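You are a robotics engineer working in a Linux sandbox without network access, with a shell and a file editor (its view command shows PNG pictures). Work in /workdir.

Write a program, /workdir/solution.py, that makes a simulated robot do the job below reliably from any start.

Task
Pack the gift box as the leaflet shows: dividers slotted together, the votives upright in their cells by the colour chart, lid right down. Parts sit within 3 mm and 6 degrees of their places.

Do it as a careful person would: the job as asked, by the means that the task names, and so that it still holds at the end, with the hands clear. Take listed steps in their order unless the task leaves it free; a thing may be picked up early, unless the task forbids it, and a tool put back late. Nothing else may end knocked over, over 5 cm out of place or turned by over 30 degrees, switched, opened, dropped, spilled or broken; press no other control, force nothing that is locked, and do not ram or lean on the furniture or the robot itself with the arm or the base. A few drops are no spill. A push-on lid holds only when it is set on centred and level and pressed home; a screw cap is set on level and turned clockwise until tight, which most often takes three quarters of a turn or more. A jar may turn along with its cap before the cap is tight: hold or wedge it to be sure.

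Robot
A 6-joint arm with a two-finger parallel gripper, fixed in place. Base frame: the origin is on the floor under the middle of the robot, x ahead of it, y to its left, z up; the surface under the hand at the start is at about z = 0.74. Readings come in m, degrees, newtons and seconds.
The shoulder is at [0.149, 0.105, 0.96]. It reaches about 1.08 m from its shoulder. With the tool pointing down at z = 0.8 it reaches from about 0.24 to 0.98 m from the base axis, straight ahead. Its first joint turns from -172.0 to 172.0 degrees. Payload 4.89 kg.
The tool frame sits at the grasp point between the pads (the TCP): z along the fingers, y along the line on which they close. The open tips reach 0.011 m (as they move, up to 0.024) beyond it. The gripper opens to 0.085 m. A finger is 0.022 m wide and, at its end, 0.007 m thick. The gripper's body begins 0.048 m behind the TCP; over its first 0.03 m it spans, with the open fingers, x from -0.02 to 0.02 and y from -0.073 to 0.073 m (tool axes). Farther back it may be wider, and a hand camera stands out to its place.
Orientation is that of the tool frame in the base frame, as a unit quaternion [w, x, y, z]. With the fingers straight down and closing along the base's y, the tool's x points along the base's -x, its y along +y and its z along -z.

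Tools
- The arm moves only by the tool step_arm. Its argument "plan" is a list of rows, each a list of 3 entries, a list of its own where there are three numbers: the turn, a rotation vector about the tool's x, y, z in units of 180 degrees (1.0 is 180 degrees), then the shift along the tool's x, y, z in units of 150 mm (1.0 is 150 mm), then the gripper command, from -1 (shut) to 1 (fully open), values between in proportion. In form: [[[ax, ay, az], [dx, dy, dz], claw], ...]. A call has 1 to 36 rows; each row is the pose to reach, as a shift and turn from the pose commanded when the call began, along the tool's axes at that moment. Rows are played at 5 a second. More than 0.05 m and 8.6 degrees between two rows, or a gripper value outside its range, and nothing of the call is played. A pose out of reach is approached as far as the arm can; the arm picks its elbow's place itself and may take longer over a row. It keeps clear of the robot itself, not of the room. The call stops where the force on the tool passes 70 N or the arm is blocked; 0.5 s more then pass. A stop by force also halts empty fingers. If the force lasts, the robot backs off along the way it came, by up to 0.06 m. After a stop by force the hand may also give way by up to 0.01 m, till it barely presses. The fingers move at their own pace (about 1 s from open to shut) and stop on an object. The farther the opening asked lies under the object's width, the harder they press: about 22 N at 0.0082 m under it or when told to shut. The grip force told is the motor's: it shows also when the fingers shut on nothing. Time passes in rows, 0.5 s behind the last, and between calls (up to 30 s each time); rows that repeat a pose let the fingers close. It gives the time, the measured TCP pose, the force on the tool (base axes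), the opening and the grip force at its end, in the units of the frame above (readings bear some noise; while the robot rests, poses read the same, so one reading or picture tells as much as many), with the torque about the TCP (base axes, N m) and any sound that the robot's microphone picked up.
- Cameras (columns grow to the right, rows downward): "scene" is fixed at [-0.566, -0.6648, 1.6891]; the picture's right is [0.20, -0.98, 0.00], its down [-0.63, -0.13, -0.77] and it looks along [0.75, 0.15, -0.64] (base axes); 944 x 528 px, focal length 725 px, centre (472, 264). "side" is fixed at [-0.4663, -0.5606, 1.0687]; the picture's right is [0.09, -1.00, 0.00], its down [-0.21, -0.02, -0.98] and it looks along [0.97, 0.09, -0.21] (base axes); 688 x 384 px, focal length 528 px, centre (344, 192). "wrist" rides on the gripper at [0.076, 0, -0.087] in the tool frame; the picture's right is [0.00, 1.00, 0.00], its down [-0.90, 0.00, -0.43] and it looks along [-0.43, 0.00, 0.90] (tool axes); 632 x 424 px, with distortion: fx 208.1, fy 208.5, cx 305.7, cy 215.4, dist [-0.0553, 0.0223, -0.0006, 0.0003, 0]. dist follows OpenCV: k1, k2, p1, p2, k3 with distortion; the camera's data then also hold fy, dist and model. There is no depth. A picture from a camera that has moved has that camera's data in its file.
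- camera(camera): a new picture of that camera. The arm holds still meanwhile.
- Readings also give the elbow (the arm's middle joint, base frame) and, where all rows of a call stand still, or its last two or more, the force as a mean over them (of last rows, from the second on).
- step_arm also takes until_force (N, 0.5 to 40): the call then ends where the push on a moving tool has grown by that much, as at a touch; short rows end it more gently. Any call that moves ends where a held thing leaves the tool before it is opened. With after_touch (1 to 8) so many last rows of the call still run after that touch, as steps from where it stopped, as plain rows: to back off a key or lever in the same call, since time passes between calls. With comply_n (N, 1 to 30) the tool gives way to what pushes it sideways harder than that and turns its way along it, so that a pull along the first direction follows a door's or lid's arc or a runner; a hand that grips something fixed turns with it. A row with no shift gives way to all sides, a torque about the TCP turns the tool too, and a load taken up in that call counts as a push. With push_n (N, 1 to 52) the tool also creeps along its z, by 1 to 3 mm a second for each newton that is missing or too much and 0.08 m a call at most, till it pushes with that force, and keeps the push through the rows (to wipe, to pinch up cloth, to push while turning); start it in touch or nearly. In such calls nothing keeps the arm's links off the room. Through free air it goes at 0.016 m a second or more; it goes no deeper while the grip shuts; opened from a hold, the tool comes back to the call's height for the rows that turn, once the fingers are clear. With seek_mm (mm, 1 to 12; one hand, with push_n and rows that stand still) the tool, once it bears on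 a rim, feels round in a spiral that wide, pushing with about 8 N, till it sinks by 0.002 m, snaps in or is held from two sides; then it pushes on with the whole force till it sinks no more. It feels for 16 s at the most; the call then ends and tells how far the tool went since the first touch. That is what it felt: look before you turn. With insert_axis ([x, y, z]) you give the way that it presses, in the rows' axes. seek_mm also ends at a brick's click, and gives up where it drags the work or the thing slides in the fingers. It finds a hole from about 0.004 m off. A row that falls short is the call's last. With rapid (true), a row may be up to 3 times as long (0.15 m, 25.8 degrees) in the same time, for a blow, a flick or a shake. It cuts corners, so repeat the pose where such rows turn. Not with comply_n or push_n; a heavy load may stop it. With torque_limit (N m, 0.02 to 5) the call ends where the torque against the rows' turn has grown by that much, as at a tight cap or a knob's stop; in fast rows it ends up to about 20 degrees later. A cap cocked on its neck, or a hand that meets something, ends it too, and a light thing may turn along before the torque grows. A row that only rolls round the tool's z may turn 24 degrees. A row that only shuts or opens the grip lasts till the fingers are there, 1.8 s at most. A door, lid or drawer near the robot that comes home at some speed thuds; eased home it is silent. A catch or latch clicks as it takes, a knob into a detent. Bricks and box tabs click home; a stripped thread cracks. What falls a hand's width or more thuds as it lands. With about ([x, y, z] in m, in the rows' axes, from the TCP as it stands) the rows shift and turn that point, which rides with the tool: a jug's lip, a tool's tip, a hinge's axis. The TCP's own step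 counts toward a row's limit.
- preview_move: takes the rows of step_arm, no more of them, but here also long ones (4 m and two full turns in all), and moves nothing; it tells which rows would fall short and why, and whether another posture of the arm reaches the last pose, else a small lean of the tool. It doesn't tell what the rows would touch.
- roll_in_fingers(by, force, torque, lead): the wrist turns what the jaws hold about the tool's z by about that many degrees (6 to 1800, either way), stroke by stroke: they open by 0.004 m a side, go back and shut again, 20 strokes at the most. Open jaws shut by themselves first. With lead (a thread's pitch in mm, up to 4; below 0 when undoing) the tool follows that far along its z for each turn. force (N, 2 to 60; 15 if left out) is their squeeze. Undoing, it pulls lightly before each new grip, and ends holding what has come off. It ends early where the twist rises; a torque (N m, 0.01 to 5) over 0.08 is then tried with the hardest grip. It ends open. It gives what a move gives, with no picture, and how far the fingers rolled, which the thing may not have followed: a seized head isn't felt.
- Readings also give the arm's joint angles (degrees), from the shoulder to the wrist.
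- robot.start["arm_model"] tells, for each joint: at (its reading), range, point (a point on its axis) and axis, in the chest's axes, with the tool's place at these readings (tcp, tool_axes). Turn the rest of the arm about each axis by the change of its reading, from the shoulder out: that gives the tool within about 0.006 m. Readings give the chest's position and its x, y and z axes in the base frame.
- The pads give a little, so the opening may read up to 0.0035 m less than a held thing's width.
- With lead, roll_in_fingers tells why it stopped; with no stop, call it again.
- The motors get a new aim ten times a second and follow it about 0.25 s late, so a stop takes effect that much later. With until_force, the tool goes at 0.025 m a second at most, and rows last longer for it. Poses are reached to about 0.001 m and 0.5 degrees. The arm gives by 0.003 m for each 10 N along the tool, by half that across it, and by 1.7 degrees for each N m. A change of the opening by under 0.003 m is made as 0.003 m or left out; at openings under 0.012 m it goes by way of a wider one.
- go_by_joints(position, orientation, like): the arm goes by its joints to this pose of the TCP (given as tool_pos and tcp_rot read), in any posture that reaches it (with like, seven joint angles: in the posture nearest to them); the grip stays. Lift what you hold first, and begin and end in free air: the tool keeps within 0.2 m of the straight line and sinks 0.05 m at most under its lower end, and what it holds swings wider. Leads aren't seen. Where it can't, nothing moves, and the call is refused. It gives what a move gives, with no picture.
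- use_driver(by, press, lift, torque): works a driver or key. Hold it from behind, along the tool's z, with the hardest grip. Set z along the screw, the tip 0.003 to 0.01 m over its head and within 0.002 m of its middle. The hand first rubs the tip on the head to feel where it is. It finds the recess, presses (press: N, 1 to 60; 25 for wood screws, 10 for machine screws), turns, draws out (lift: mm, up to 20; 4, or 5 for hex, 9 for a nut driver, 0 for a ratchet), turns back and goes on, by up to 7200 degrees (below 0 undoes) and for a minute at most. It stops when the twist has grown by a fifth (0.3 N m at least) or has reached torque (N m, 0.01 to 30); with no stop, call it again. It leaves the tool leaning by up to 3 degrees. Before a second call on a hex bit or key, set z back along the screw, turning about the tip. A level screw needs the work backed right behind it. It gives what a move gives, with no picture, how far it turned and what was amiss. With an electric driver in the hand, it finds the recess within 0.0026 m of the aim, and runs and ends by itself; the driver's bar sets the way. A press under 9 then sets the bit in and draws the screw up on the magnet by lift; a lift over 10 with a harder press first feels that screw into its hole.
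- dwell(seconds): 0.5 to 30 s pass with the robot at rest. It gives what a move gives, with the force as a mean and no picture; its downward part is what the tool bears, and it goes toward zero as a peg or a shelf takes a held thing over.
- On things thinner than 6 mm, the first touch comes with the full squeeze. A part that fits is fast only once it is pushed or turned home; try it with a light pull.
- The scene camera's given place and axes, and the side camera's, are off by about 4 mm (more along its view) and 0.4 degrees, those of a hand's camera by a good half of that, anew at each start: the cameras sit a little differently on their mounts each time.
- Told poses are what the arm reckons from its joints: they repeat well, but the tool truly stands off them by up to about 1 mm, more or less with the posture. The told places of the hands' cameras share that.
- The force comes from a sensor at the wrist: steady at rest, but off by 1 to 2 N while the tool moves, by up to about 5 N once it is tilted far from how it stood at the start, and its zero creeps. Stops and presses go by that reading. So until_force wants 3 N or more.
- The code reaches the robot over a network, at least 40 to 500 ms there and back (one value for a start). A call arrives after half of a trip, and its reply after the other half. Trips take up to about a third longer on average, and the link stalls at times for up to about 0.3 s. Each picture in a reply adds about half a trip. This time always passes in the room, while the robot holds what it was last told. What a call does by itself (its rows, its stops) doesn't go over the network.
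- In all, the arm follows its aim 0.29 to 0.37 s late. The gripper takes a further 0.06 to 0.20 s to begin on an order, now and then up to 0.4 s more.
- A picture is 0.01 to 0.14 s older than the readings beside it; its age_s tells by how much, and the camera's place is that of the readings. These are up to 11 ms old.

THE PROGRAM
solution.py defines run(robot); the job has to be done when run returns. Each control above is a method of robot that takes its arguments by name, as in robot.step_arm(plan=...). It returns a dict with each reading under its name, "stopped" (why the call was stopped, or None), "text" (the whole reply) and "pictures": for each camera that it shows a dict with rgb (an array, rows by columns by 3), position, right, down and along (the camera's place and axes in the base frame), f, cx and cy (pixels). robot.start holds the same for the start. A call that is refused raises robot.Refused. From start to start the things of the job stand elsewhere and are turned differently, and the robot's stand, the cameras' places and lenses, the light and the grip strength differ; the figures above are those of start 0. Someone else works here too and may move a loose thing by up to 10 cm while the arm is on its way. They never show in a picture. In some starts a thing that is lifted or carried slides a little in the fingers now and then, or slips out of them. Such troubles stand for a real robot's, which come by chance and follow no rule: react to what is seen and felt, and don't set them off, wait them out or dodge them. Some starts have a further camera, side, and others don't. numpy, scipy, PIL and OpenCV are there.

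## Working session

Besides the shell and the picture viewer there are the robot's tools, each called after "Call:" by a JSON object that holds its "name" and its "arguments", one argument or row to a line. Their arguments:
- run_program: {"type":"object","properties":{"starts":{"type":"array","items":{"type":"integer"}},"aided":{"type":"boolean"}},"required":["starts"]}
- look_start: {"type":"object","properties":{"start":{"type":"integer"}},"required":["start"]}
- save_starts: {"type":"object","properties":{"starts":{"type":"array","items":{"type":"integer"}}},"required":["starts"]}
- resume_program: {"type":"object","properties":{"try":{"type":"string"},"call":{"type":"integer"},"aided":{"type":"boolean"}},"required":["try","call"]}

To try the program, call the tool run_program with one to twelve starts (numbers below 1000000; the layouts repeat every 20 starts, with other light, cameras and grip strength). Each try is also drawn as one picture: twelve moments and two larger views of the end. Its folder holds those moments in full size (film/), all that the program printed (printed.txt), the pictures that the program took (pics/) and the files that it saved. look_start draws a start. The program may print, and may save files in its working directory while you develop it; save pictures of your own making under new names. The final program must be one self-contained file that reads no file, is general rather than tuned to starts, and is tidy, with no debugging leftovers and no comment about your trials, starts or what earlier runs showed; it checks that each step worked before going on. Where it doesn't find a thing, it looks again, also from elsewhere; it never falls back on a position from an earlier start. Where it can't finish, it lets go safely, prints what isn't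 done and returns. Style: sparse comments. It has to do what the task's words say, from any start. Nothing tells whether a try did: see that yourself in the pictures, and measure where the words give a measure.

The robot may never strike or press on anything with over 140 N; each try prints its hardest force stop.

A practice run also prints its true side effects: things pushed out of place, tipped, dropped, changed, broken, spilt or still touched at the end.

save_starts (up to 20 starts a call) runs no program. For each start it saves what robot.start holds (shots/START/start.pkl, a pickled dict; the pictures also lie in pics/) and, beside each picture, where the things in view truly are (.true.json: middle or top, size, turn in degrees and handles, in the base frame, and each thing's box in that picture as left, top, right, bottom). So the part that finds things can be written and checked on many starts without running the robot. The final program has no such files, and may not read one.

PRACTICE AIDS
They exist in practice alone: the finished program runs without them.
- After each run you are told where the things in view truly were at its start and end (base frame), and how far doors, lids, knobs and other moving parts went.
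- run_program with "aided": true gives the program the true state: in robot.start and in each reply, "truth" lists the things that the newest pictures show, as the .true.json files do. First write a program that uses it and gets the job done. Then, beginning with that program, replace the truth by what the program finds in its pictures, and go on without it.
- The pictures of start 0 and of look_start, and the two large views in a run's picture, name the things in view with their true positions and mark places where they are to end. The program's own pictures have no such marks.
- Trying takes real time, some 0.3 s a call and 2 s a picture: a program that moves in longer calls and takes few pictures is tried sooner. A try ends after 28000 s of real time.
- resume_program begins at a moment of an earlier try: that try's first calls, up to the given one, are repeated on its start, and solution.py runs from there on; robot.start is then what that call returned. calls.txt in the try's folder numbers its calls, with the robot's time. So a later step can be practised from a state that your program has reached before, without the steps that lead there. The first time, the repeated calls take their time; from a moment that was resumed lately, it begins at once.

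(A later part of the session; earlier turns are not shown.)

View /workdir/pics/m0.png

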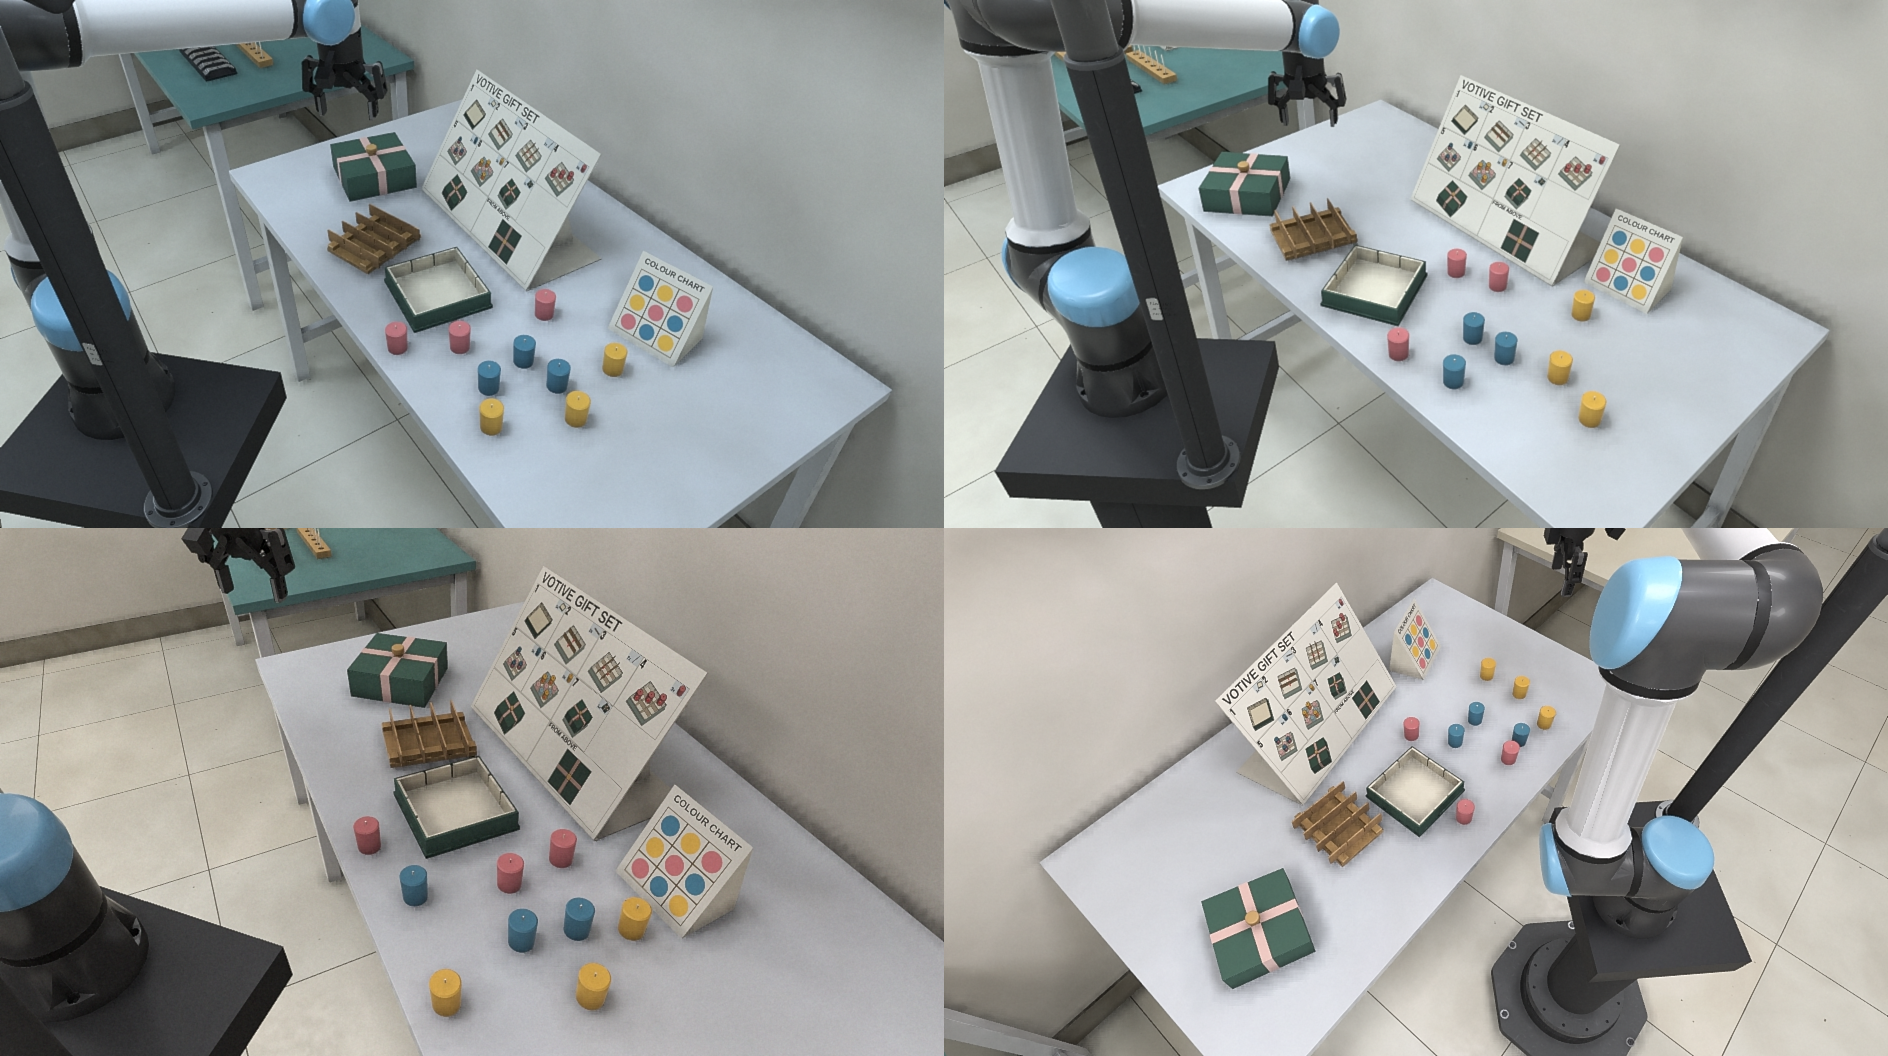

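View /workdir/pics/m4.png

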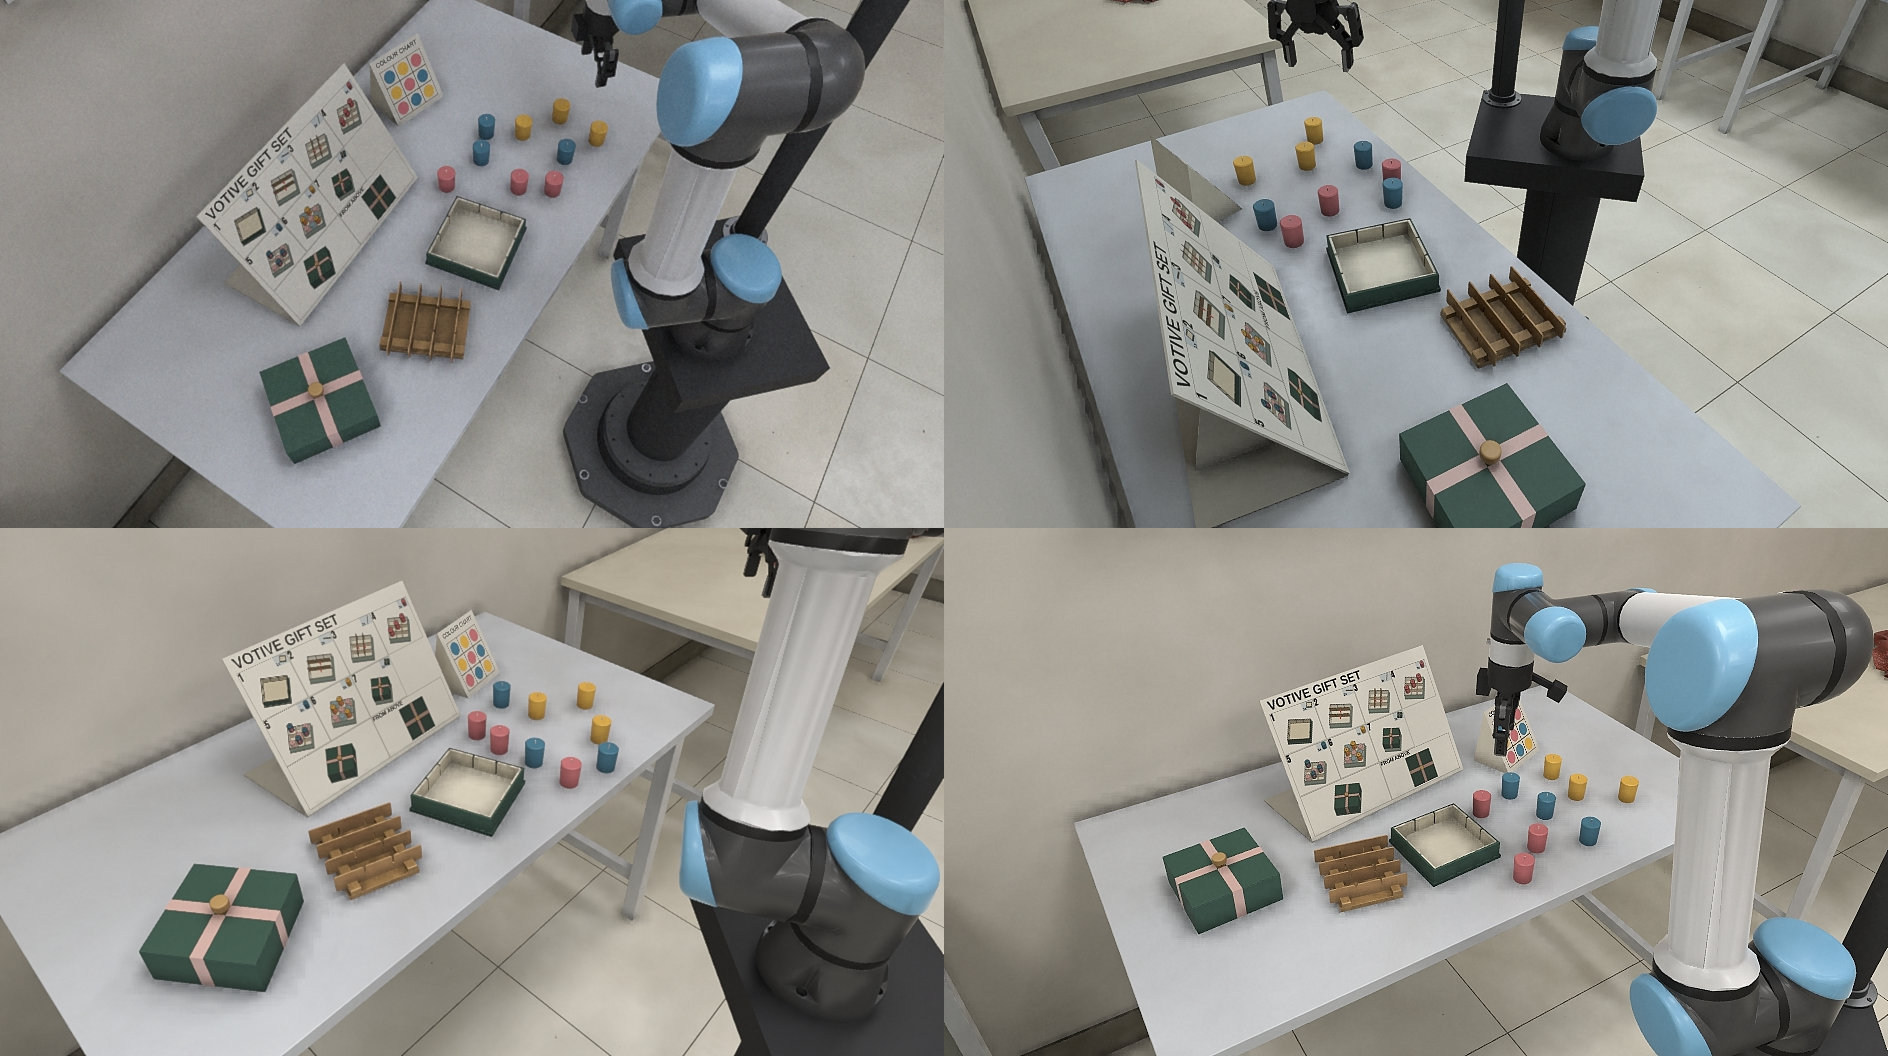

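View /workdir/pics/side0.png

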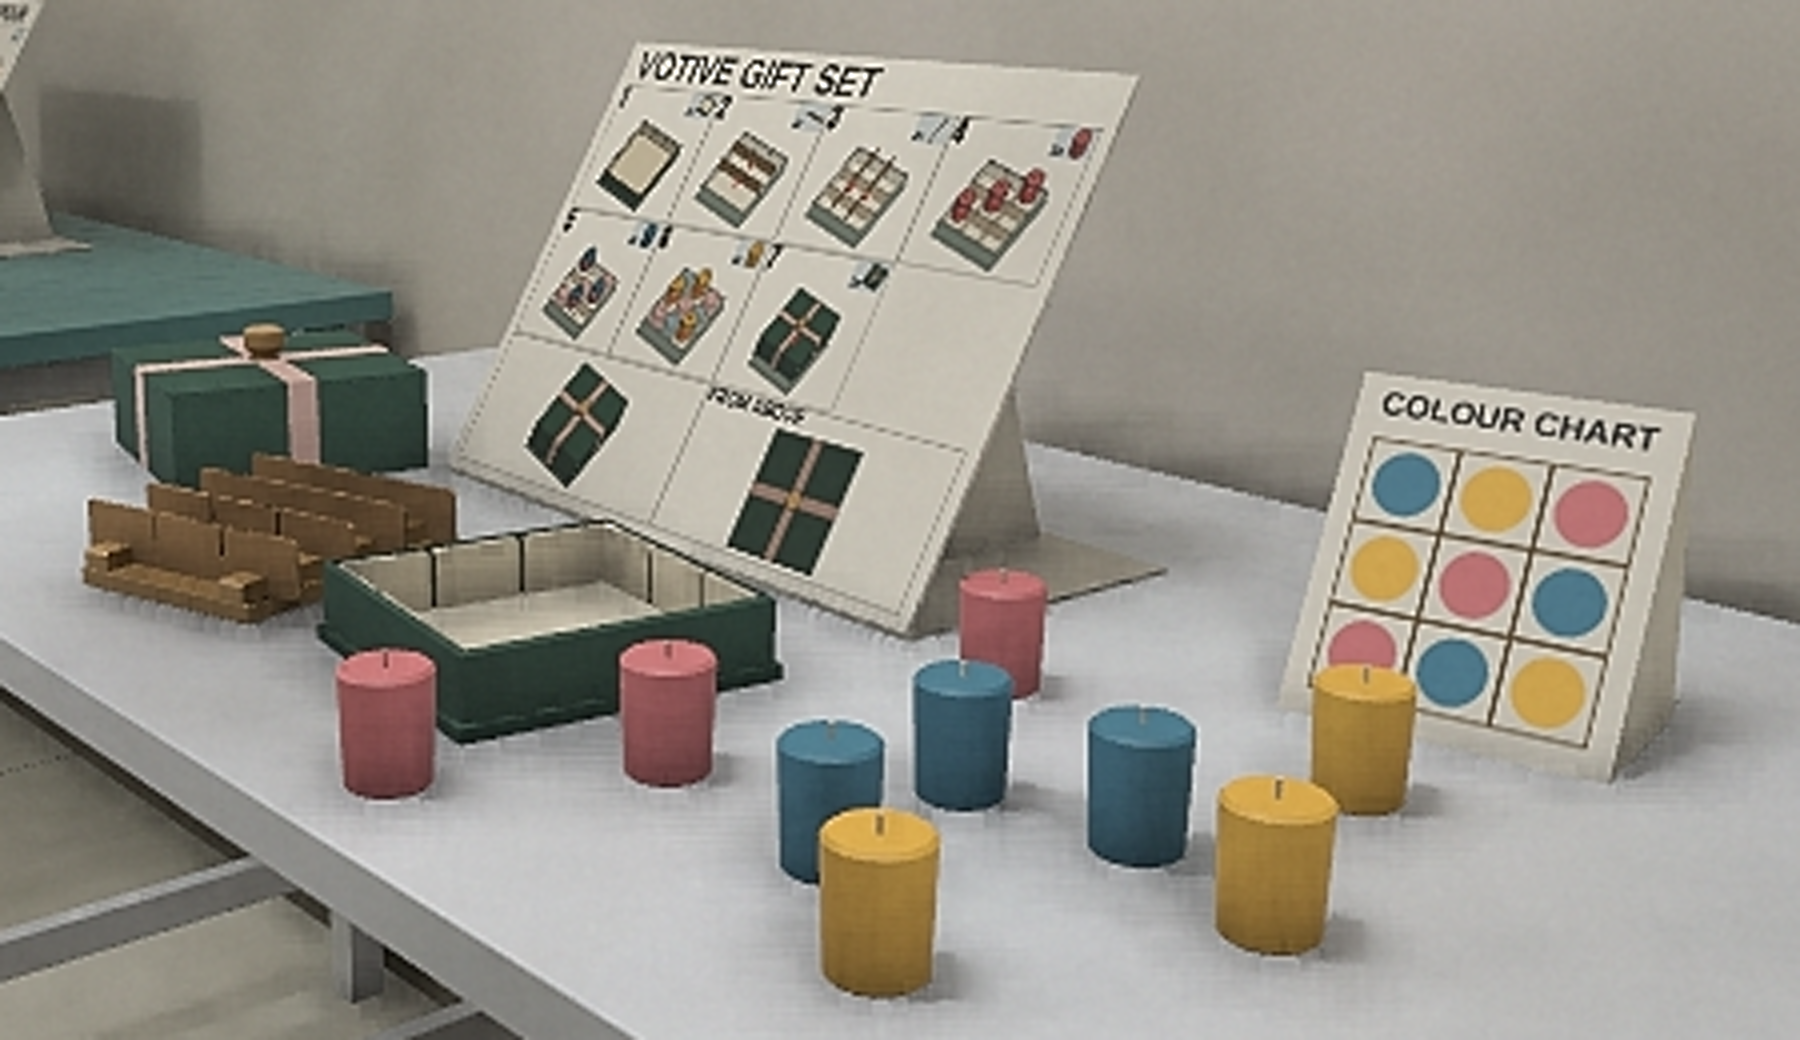

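View /workdir/pics/m8.png

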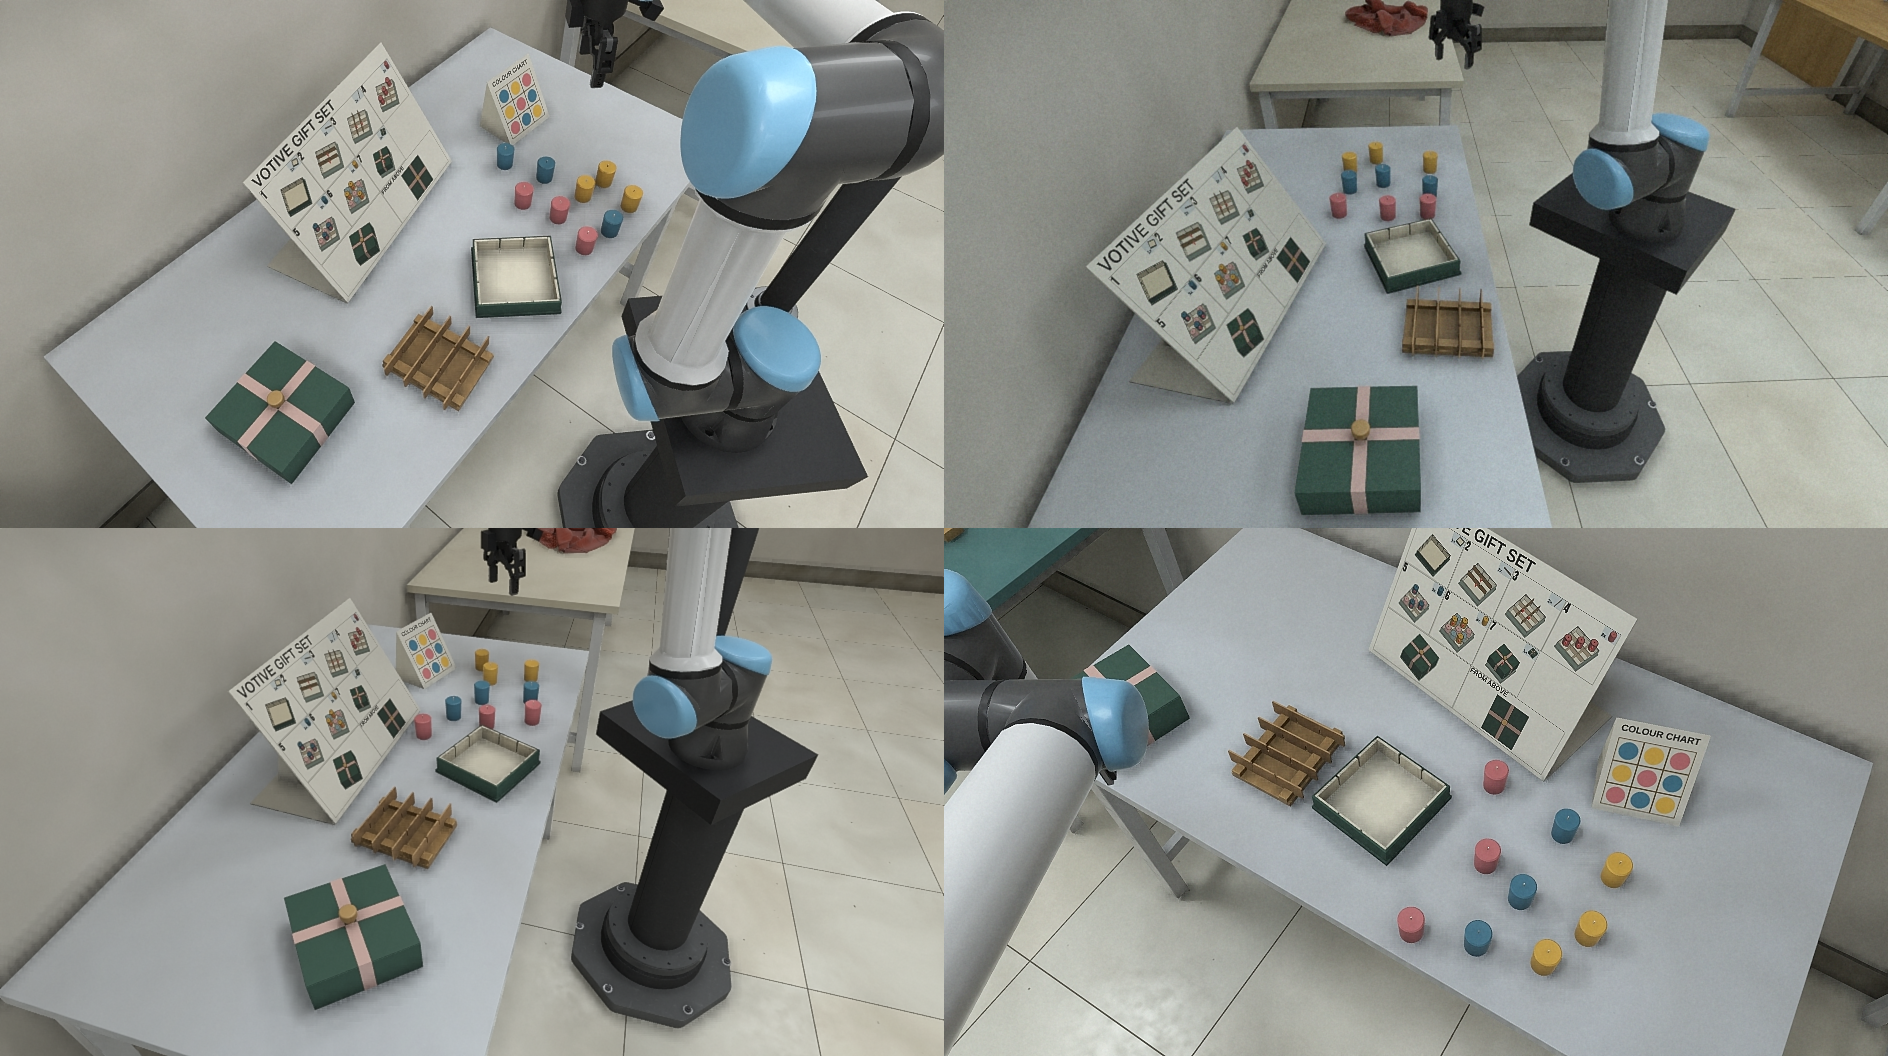

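View /workdir/pics/m12.png

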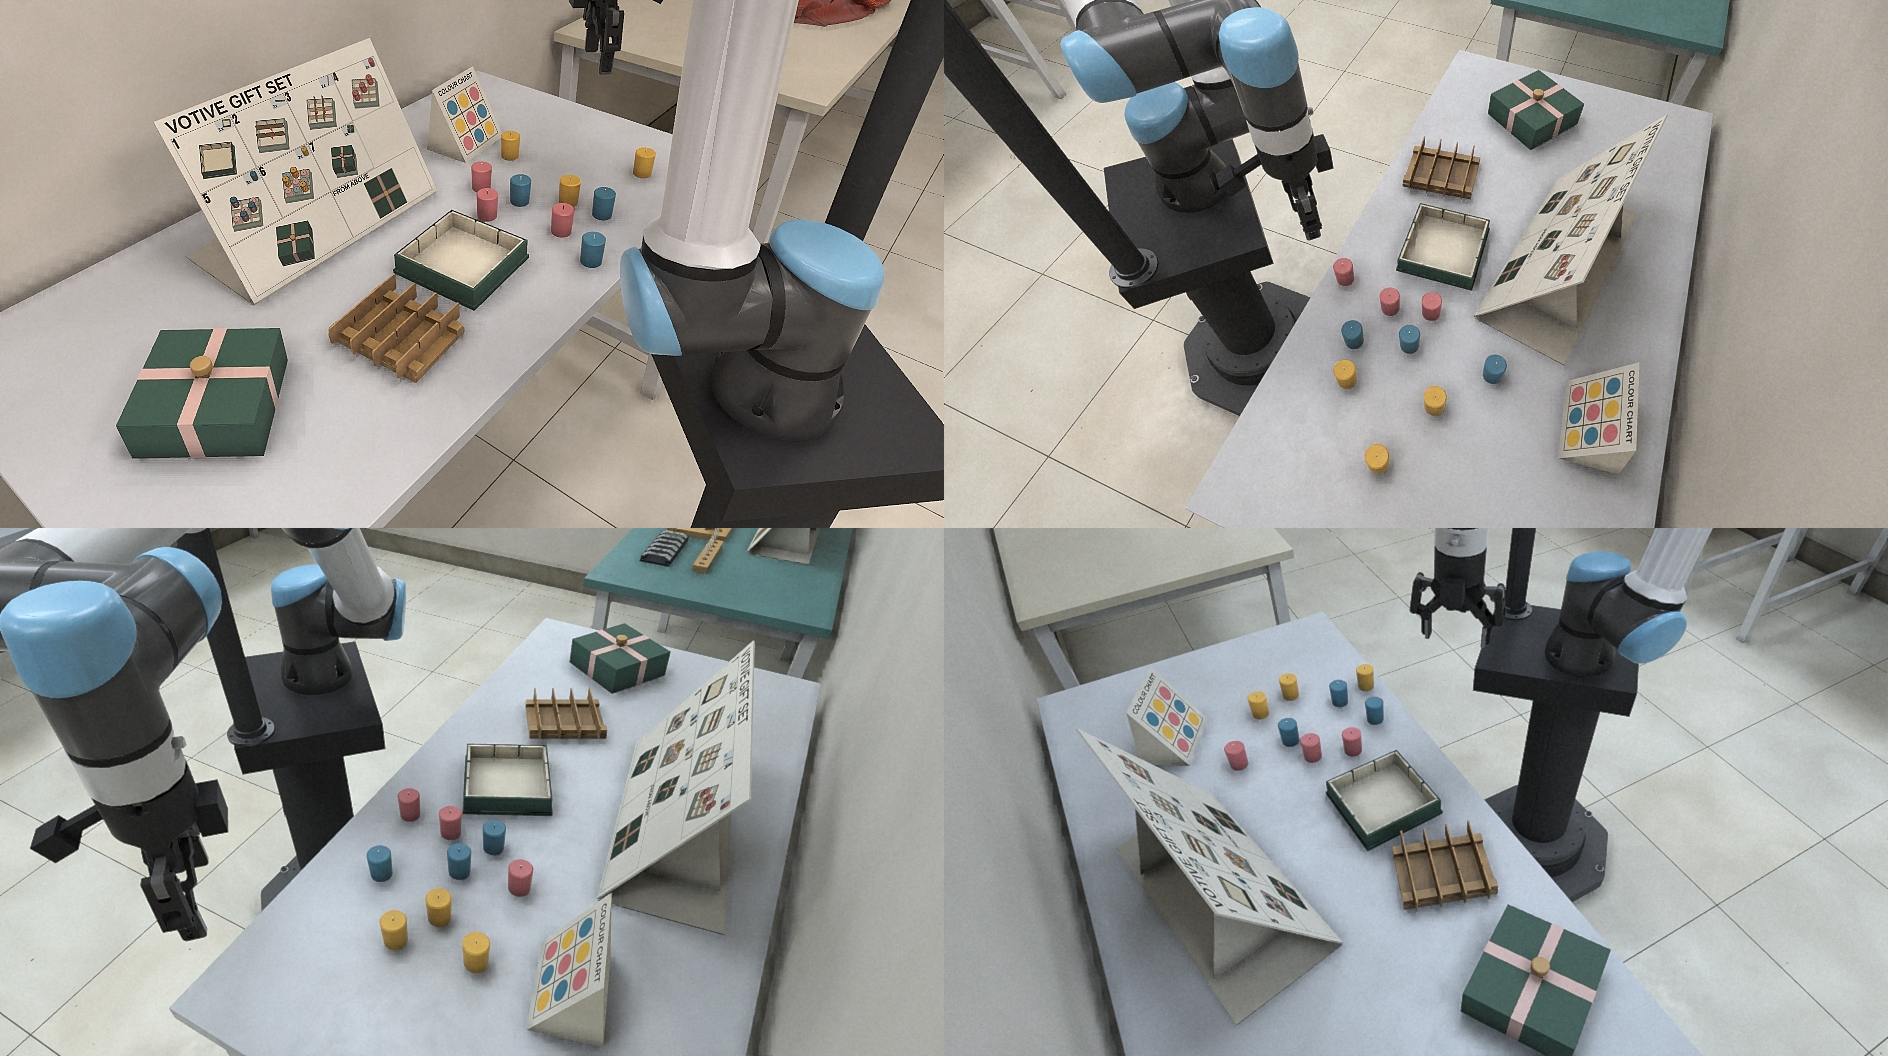

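View /workdir/pics/m16.png

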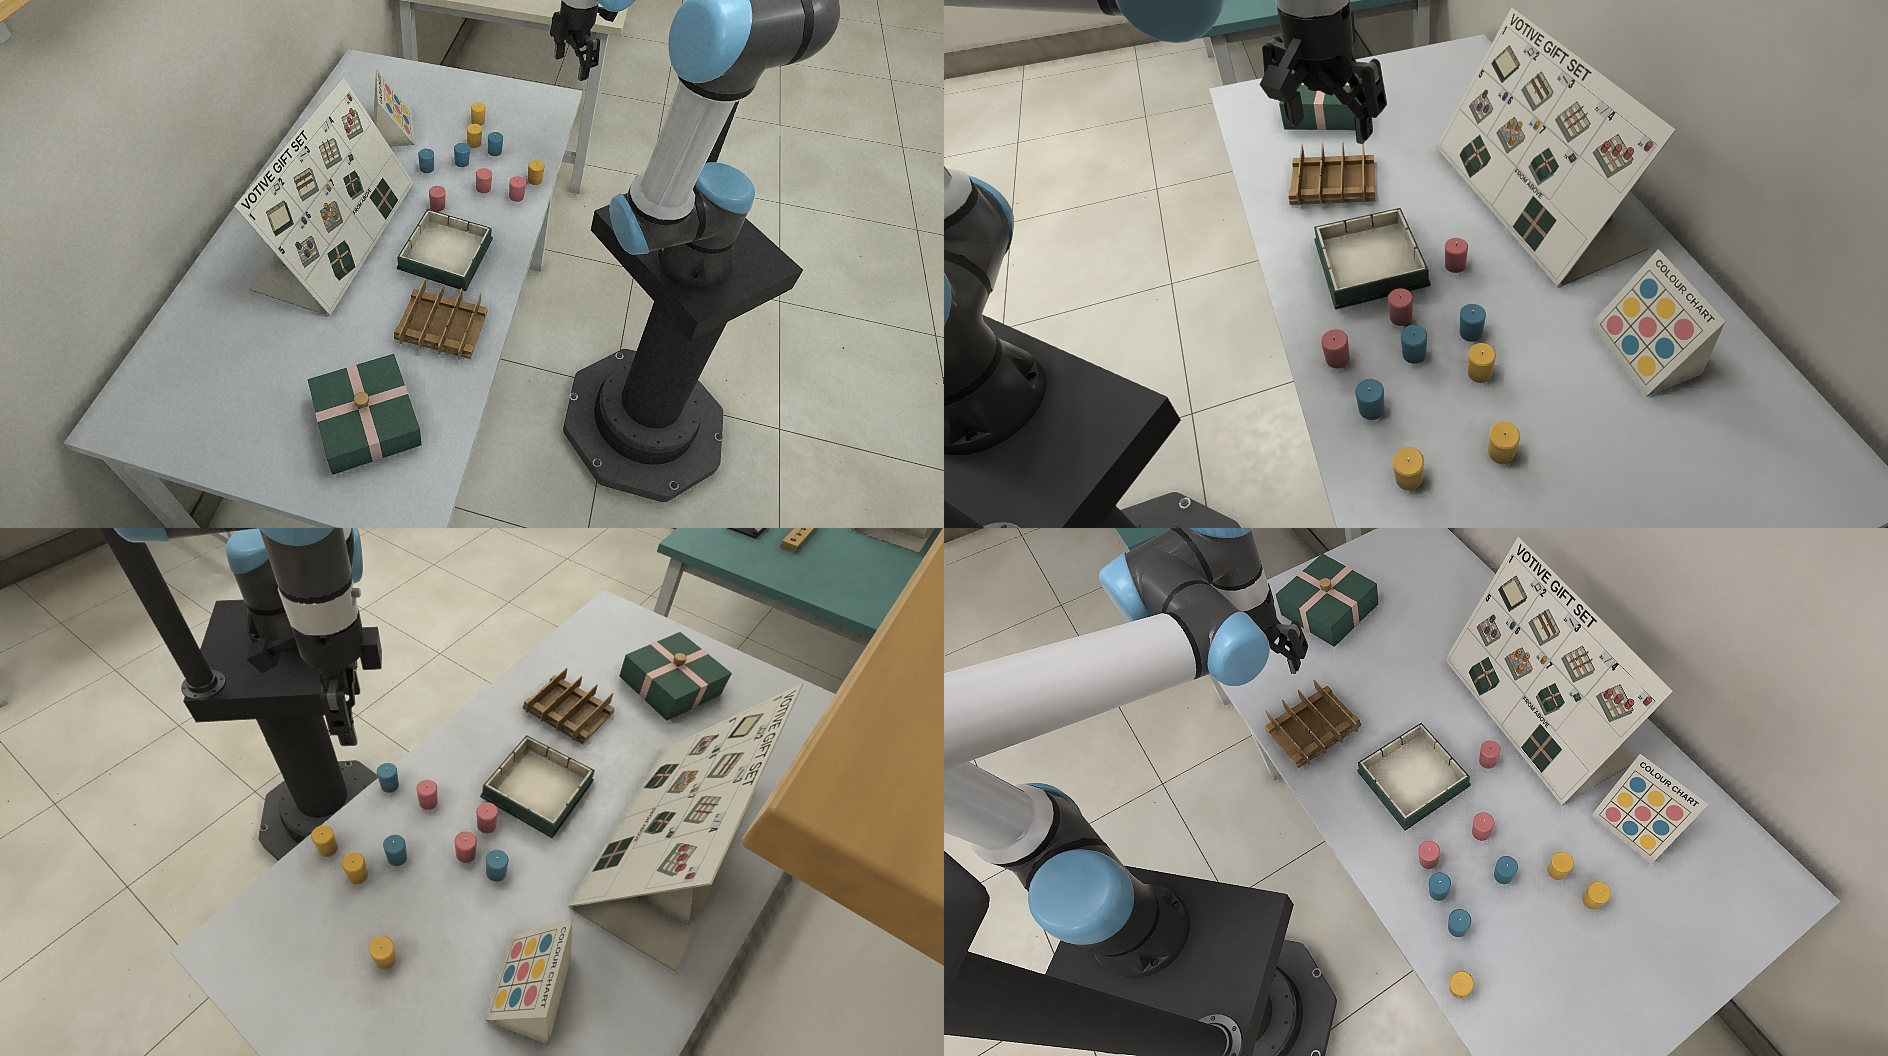

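Call:
{"name": "look_start", "arguments": {
  "start": 11
}}

```text
t: 0.0
tool_pos: [0.5604, 0.0188, 1.0209]
tcp_rot: [0.001, 0.0, 1.0, 0.0]
contact_force: [0.0, 0.0, 0.0]
torque: [0.0, 0.0, 0.0]
gripper_width: 0.0851
gripper_force: 0.0
joint angles: [-13.4, 1.3, 0.0, 106.8, 108.2, 90.0, -13.4]
elbow: [0.071, 0.0051, 1.3848]
chest position: [0.0001, 0.0001, 0.96]
chest axes: [[1.0, 0.0, 0.0], [0.0, 1.0, 0.0], [0.0, 0.0, 1.0]]
pictures: runs/002_start11/pics/000_scene.png, runs/002_start11/pics/000_wrist.png, runs/002_start11/pics/000_side.png
```

```bash
cd /workdir; cat > solution.py <<'E'
import numpy as np, pickle
from scipy.spatial.transform import Rotation as Rot

def down(yaw, pitch=0):
    return Rot.from_euler('z', yaw, degrees=True).as_matrix() @ np.diag([-1.,1,-1]) @ Rot.from_euler('y', pitch, degrees=True).as_matrix()

def run(robot):
    st = {'r': robot.start}
    print(robot.start['truth'] if 'truth' in robot.start else None)
    def pose():
        r = st['r']; q = r['tcp_rot']
        return np.array(r['tool_pos']), Rot.from_quat([q[1], q[2], q[3], q[0]]).as_matrix()
    def go(p, R, claw=1):
        p0, R0 = pose()
        d = R0.T @ (np.array(p) - p0); w = Rot.from_matrix(R0.T @ R).as_rotvec(degrees=True)
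        n = int(max(np.linalg.norm(d) / .04, np.linalg.norm(w) / 8)) + 1
        plan = [[list(w * k / n / 180), list(d * k / n / .15), claw] for k in range(1, n + 1)]
        plan += [plan[-1]] * 2
        st['r'] = r = robot.step_arm(plan=plan)
        print(r['text'], list(r['pictures']), np.round(pose()[0] - p, 4))
    shots = []
    def shot():
        r = robot.camera(camera='wrist')
        print(r.keys(), r['text'])
        shots.append(r)
    box = np.array([.46, -.407, 0]); rack = np.array([.587, -.243, 0]); lid = np.array([.841, -.164, 0])
    def view(c, z, yaw, pitch, dist):
        R = down(yaw, pitch)
        along = R @ np.array([-.43, 0, .9])
        cam = np.array([c[0], c[1], z]) - along * dist
        go(cam - R @ np.array([.076, 0, -.087]), R)
        shot()
    view(box, .76, -54, 0, .2)
    view(box, .76, -54, 0, .16)
    view(box, .76, -54, 25, .17)
    view(box, .76, 36, 0, .17)
    view(box, .76, -28, 0, .3)
    view(rack, .77, -28, 0, .2)
    view(rack, .77, -28, -15, .16)
    view(rack, .77, -118, 0, .16)
    view(rack, .77, -28, 0, .3)
    view(lid, .8, 0, 0, .25)
    view(rack, .77, -28, 0, .4)
    view([.66,-.52], .88, -45, -25, .25)
    pickle.dump(shots, open('shots.pkl', 'wb'))
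E
```

```text
(no output)
```

Call:
{"name": "run_program", "arguments": {
  "starts": [0],
  "aided": true
}}

```text
start 0: the program ran to its end; ended at 35 s after 24 calls; force stops 0; side effects: none; picture: runs/003_start0/film.png
truly, at the start (base frame, m): gift box middle [0.46, -0.407, 0.76], turned -144.0 degrees; card divider middle [0.534, -0.214, 0.767], turned -118.0 degrees; card divider middle [0.569, -0.233, 0.767], turned -118.0 degrees; card divider middle [0.604, -0.252, 0.767], turned -118.0 degrees; card divider middle [0.64, -0.271, 0.767], turned -118.0 degrees; votive middle [0.305, -0.37, 0.768], turned -127.0 degrees; votive middle [0.328, -0.479, 0.768], turned 71.0 degrees; votive middle [0.443, -0.618, 0.768], turned 114.0 degrees; votive middle [0.244, -0.547, 0.768], turned 35.0 degrees; votive middle [0.316, -0.596, 0.768], turned 55.0 degrees; votive middle [0.271, -0.66, 0.768], turned -171.0 degrees; votive middle [0.165, -0.565, 0.768], turned 159.0 degrees; votive middle [0.207, -0.697, 0.768], turned 175.0 degrees; votive middle [0.327, -0.752, 0.768], turned 95.0 degrees; gift lid middle [0.841, -0.164, 0.782], turned 123.0 degrees; divider rack middle [0.587, -0.243, 0.751], turned -118.0 degrees
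truly, at the end (base frame, m): gift box middle [0.46, -0.407, 0.76], turned -144.0 degrees; card divider middle [0.534, -0.214, 0.767], turned -118.0 degrees; card divider middle [0.569, -0.233, 0.767], turned -118.0 degrees; card divider middle [0.604, -0.252, 0.767], turned -118.0 degrees; card divider middle [0.64, -0.271, 0.767], turned -118.0 degrees; votive middle [0.305, -0.37, 0.768], turned -127.0 degrees; votive middle [0.328, -0.479, 0.768], turned 71.0 degrees; votive middle [0.443, -0.618, 0.768], turned 114.0 degrees; votive middle [0.244, -0.547, 0.768], turned 35.0 degrees; votive middle [0.316, -0.596, 0.768], turned 55.0 degrees; votive middle [0.271, -0.66, 0.768], turned -171.0 degrees; votive middle [0.165, -0.565, 0.768], turned 159.0 degrees; votive middle [0.207, -0.697, 0.768], turned 175.0 degrees; votive middle [0.327, -0.752, 0.768], turned 95.0 degrees; gift lid middle [0.841, -0.164, 0.782], turned 123.0 degrees; leaflet middle [0.719, -0.503, 0.873], turned -137.0 degrees
oints allow a turn about the tool's z of: [90.0, -250.0]
chest position: [0.0001, -0.0002, 0.96]
chest axes: [[1.0, 0.0, 0.0], [0.0, 1.0, 0.0], [0.0, 0.0, 1.0]] [] [ 0.0003 -0.0002 -0.0002]
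dict_keys(['stopped', 'text', 'taken', 'truth', 'pictures']) taken
t: 25.4
tool_pos: [0.5402, -0.2172, 0.953]
tcp_rot: [-0.001, 0.242, 0.97, 0.0]
contact_force: [-0.6, -0.3, 0.8]
mean force: [-0.33, -0.26, 0.63]
torque: [0.04, -0.09, -0.01]
gripper_width: 0.0851
gripper_force: 0.0
joint angles: [-39.1, 8.7, 0.0, 109.4, 118.1, 90.0, -11.1]
elbow: [0.1141, -0.035, 1.38]
joints allow a turn about the tool's z of: [180.0, -160.0]
chest position: [0.0001, -0.0002, 0.96]
chest axes: [[1.0, 0.0, 0.0], [0.0, 1.0, 0.0], [0.0, 0.0, 1.0]] [] [-0.      0.0009 -0.    ]
dict_keys(['stopped', 'text', 'taken', 'truth', 'pictures']) taken
t: 28.2
tool_pos: [0.8094, -0.1639, 0.9383]
tcp_rot: [0.003, -0.001, 1.0, 0.0]
contact_force: [0.1, 0.4, 0.6]
mean force: [0.35, -0.02, 0.97]
torque: [-0.06, 0.01, -0.01]
gripper_width: 0.0851
gripper_force: 0.0
joint angles: [-22.4, 40.5, 0.0, 64.8, 105.6, 89.8, -22.6]
elbow: [0.3181, -0.099, 1.2831]
joints allow a turn about the tool's z of: [190.0, -150.0]
chest position: [0.0001, -0.0002, 0.96]
chest axes: [[1.0, 0.0, 0.0], [0.0, 1.0, 0.0], [0.0, 0.0, 1.0]] [] [-0.0001  0.0001  0.0003]
dict_keys(['stopped', 'text', 'taken', 'truth', 'pictures']) taken
t: 31.4
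tool_pos: [0.503, -0.197, 1.0443]
tcp_rot: [-0.002, 0.242, 0.97, 0.0]
contact_force: [0.4, 0.9, 0.2]
mean force: [-0.57, 0.45, -0.06]
torque: [-0.12, 0.05, -0.01]
gripper_width: 0.0851
gripper_force: 0.0
joint angles: [-40.0, -1.7, 0.0, 106.2, 104.2, 90.1, -12.0]
elbow: [0.0549, 0.013, 1.385]
joints allow a turn about the tool's z of: [180.0, -160.0]
chest position: [0.0001, -0.0002, 0.96]
chest axes: [[1.0, 0.0, 0.0], [0.0, 1.0, 0.0], [0.0, 0.0, 1.0]] [] [0.0008 0.0009 0.0013]
dict_keys(['stopped', 'text', 'taken', 'truth', 'pictures']) taken
t: 34.4
tool_pos: [0.5976, -0.4591, 0.9931]
tcp_rot: [0.2, 0.374, 0.902, -0.085]
contact_force: [0.5, 0.5, 0.2]
mean force: [0.59, -0.04, 0.61]
torque: [-0.1, 0.01, -0.05]
gripper_width: 0.0851
gripper_force: 0.0
joint angles: [-52.4, 21.3, 0.0, 97.1, 143.3, 87.2, -6.7]
elbow: [0.16, -0.1181, 1.356]
joints allow a turn about the tool's z of: [180.0, -160.0]
chest position: [0.0001, -0.0002, 0.96]
chest axes: [[1.0, 0.0, 0.0], [0.0, 1.0, 0.0], [0.0, 0.0, 1.0]] [] [-0.001  -0.0005  0.0013]
dict_keys(['stopped', 'text', 'taken', 'truth', 'pictures']) taken
```

```bash
cd /workdir; ls -R runs/003_start0 | head -80; cat runs/003_start0/calls.txt | head -8; head -c 3000 runs/003_start0/printed.txt | tail -c 1200; python3 -c "
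import pickle,cv2,numpy as np
S=pickle.load(open('runs/003_start0/shots.pkl','rb'))
for i,s in enumerate(S):
    p=s['pictures']['wrist']
    cv2.imwrite(f'pics/w{i}.png',cv2.resize(p['rgb'][...,::-1],None,fx=2.5,fy=2.5,interpolation=cv2.INTER_CUBIC))
print(S[0]['truth'], S[0]['taken'])
"
```

```text
runs/003_start0:
calls.txt
film
film.png
pics
printed.txt
shots.pkl
solution.py

runs/003_start0/film:
00_0s.png
01_7s.png
02_7s.png
03_13s.png
04_13s.png
05_22s.png
06_22s.png
07_28s.png
08_28s.png
09_34s.png
10_34s.png
11_35s.png

runs/003_start0/pics:
000_scene.json
000_scene.png
000_side.json
000_side.png
000_wrist.json
000_wrist.png
002_wrist.json
002_wrist.png
004_wrist.json
004_wrist.png
007_wrist.json
007_wrist.png
009_wrist.json
009_wrist.png
012_wrist.json
012_wrist.png
014_wrist.json
014_wrist.png
016_wrist.json
016_wrist.png
019_wrist.json
019_wrist.png
021_wrist.json
021_wrist.png
024_wrist.json
024_wrist.png
026_wrist.json
026_wrist.png
029_wrist.json
029_wrist.png
1 2.8 s step_arm
2 2.9 s camera
3 4.5 s step_arm
4 4.7 s camera
5 6.7 s step_arm
6 6.9 s camera
7 10.5 s step_arm
8 10.7 s camera
: 0, 'foot_top_z': [0.74, 0.796]}, {'name': 'votive', 'centre': [0.327, -0.752, 0.768], 'size': [0.039, 0.039, 0.056], 'yaw': 95.0, 'tilt': 0, 'foot_top_z': [0.74, 0.796]}, {'name': 'gift lid', 'centre': [0.841, -0.164, 0.782], 'size': [0.162, 0.162, 0.084], 'yaw': 123.0, 'tilt': 0, 'foot_top_z': [0.74, 0.824]}, {'name': 'divider rack', 'centre': [0.587, -0.243, 0.751], 'size': [0.12, 0.16, 0.022], 'yaw': -118.0, 'tilt': 0, 'foot_top_z': [0.74, 0.762]}]
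t: 2.8
tool_pos: [0.4543, -0.3987, 0.8531]
tcp_rot: [0.001, 0.452, 0.892, 0.0]
contact_force: [0.0, 0.4, 0.3]
mean force: [-0.04, -0.05, 0.28]
torque: [-0.06, 0.01, 0.0]
gripper_width: 0.0851
gripper_force: 0.0
joint angles: [-59.1, 21.0, 0.0, 110.9, 131.9, 90.0, -5.4]
elbow: [0.1441, -0.1269, 1.3569]
joints allow a turn about the tool's z of: [180.0, -170.0]
chest position: [0.0001, -0.0002, 0.96]
chest axes: [[1.0, 0.0, 0.0], [0.0, 1.0, 0.0], [0.0, 0.0, 1.0]] [] [0.0002 0.0002 0.0001]
dict_keys(['stopped', 'text', 'taken', 'truth', 'pictures']) taken
t: 4.5
tool_pos: [0.4641, -0.4132, 0.8169]
tcp_rot: [0.001, 0.455, 0.89, 0.0]
contact_force: [-0.5, 1.0, 0.8]
mean force: [-0.15, 0.55, 0.28]
torque: [-0.14, -0.07, 0.0]
gripper_width[{'name': 'gift box', 'centre': [0.46, -0.407, 0.76], 'size': [0.162, 0.162, 0.04], 'yaw': -144.0, 'tilt': 0, 'foot_top_z': [0.74, 0.78]}, {'name': 'card divider', 'centre': [0.534, -0.214, 0.767], 'size': [0.148, 0.003, 0.03], 'yaw': -118.0, 'tilt': 0, 'foot_top_z': [0.752, 0.782]}, {'name': 'card divider', 'centre': [0.569, -0.233, 0.767], 'size': [0.148, 0.003, 0.03], 'yaw': -118.0, 'tilt': 0, 'foot_top_z': [0.752, 0.782]}, {'name': 'card divider', 'centre': [0.604, -0.252, 0.767], 'size': [0.148, 0.003, 0.03], 'yaw': -118.0, 'tilt': 180, 'foot_top_z': [0.752, 0.782]}, {'name': 'card divider', 'centre': [0.64, -0.271, 0.767], 'size': [0.148, 0.003, 0.03], 'yaw': -118.0, 'tilt': 180, 'foot_top_z': [0.752, 0.782]}, {'name': 'votive', 'centre': [0.305, -0.37, 0.768], 'size': [0.039, 0.039, 0.056], 'yaw': -127.0, 'tilt': 0, 'foot_top_z': [0.74, 0.796]}, {'name': 'votive', 'centre': [0.328, -0.479, 0.768], 'size': [0.039, 0.039, 0.056], 'yaw': 71.0, 'tilt': 0, 'foot_top_z': [0.74, 0.796]}, {'name': 'votive', 'centre': [0.443, -0.618, 0.768], 'size':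 [0.039, 0.039, 0.056], 'yaw': 114.0, 'tilt': 0, 'foot_top_z': [0.74, 0.796]}, {'name': 'votive', 'centre': [0.244, -0.547, 0.768], 'size': [0.039, 0.039, 0.056], 'yaw': 35.0, 'tilt': 0, 'foot_top_z': [0.74, 0.796]}, {'name': 'votive', 'centre': [0.316, -0.596, 0.768], 'size': [0.039, 0.039, 0.056], 'yaw': 55.0, 'tilt': 0, 'foot_top_z': [0.74, 0.796]}, {'name': 'votive', 'centre': [0.271, -0.66, 0.768], 'size': [0.039, 0.039, 0.056], 'yaw': -171.0, 'tilt': 0, 'foot_top_z': [0.74, 0.796]}, {'name': 'votive', 'centre': [0.165, -0.565, 0.768], 'size': [0.039, 0.039, 0.056], 'yaw': 159.0, 'tilt': 0, 'foot_top_z': [0.74, 0.796]}, {'name': 'votive', 'centre': [0.207, -0.697, 0.768], 'size': [0.039, 0.039, 0.056], 'yaw': 175.0, 'tilt': 0, 'foot_top_z': [0.74, 0.796]}, {'name': 'votive', 'centre': [0.327, -0.752, 0.768], 'size': [0.039, 0.039, 0.056], 'yaw': 95.0, 'tilt': 0, 'foot_top_z': [0.74, 0.796]}, {'name': 'gift lid', 'centre': [0.841, -0.164, 0.782], 'size': [0.162, 0.162, 0.084], 'yaw': 123.0, 'tilt': 0, 'foot_top_z': [0.74, 0.824]}, {'name': 'divider rack', 'centre': [0.587, -0.243, 0.751], 'size': [0.12, 0.16, 0.022], 'yaw': -118.0, 'tilt': 0, 'foot_top_z': [0.74, 0.762]}] 
```

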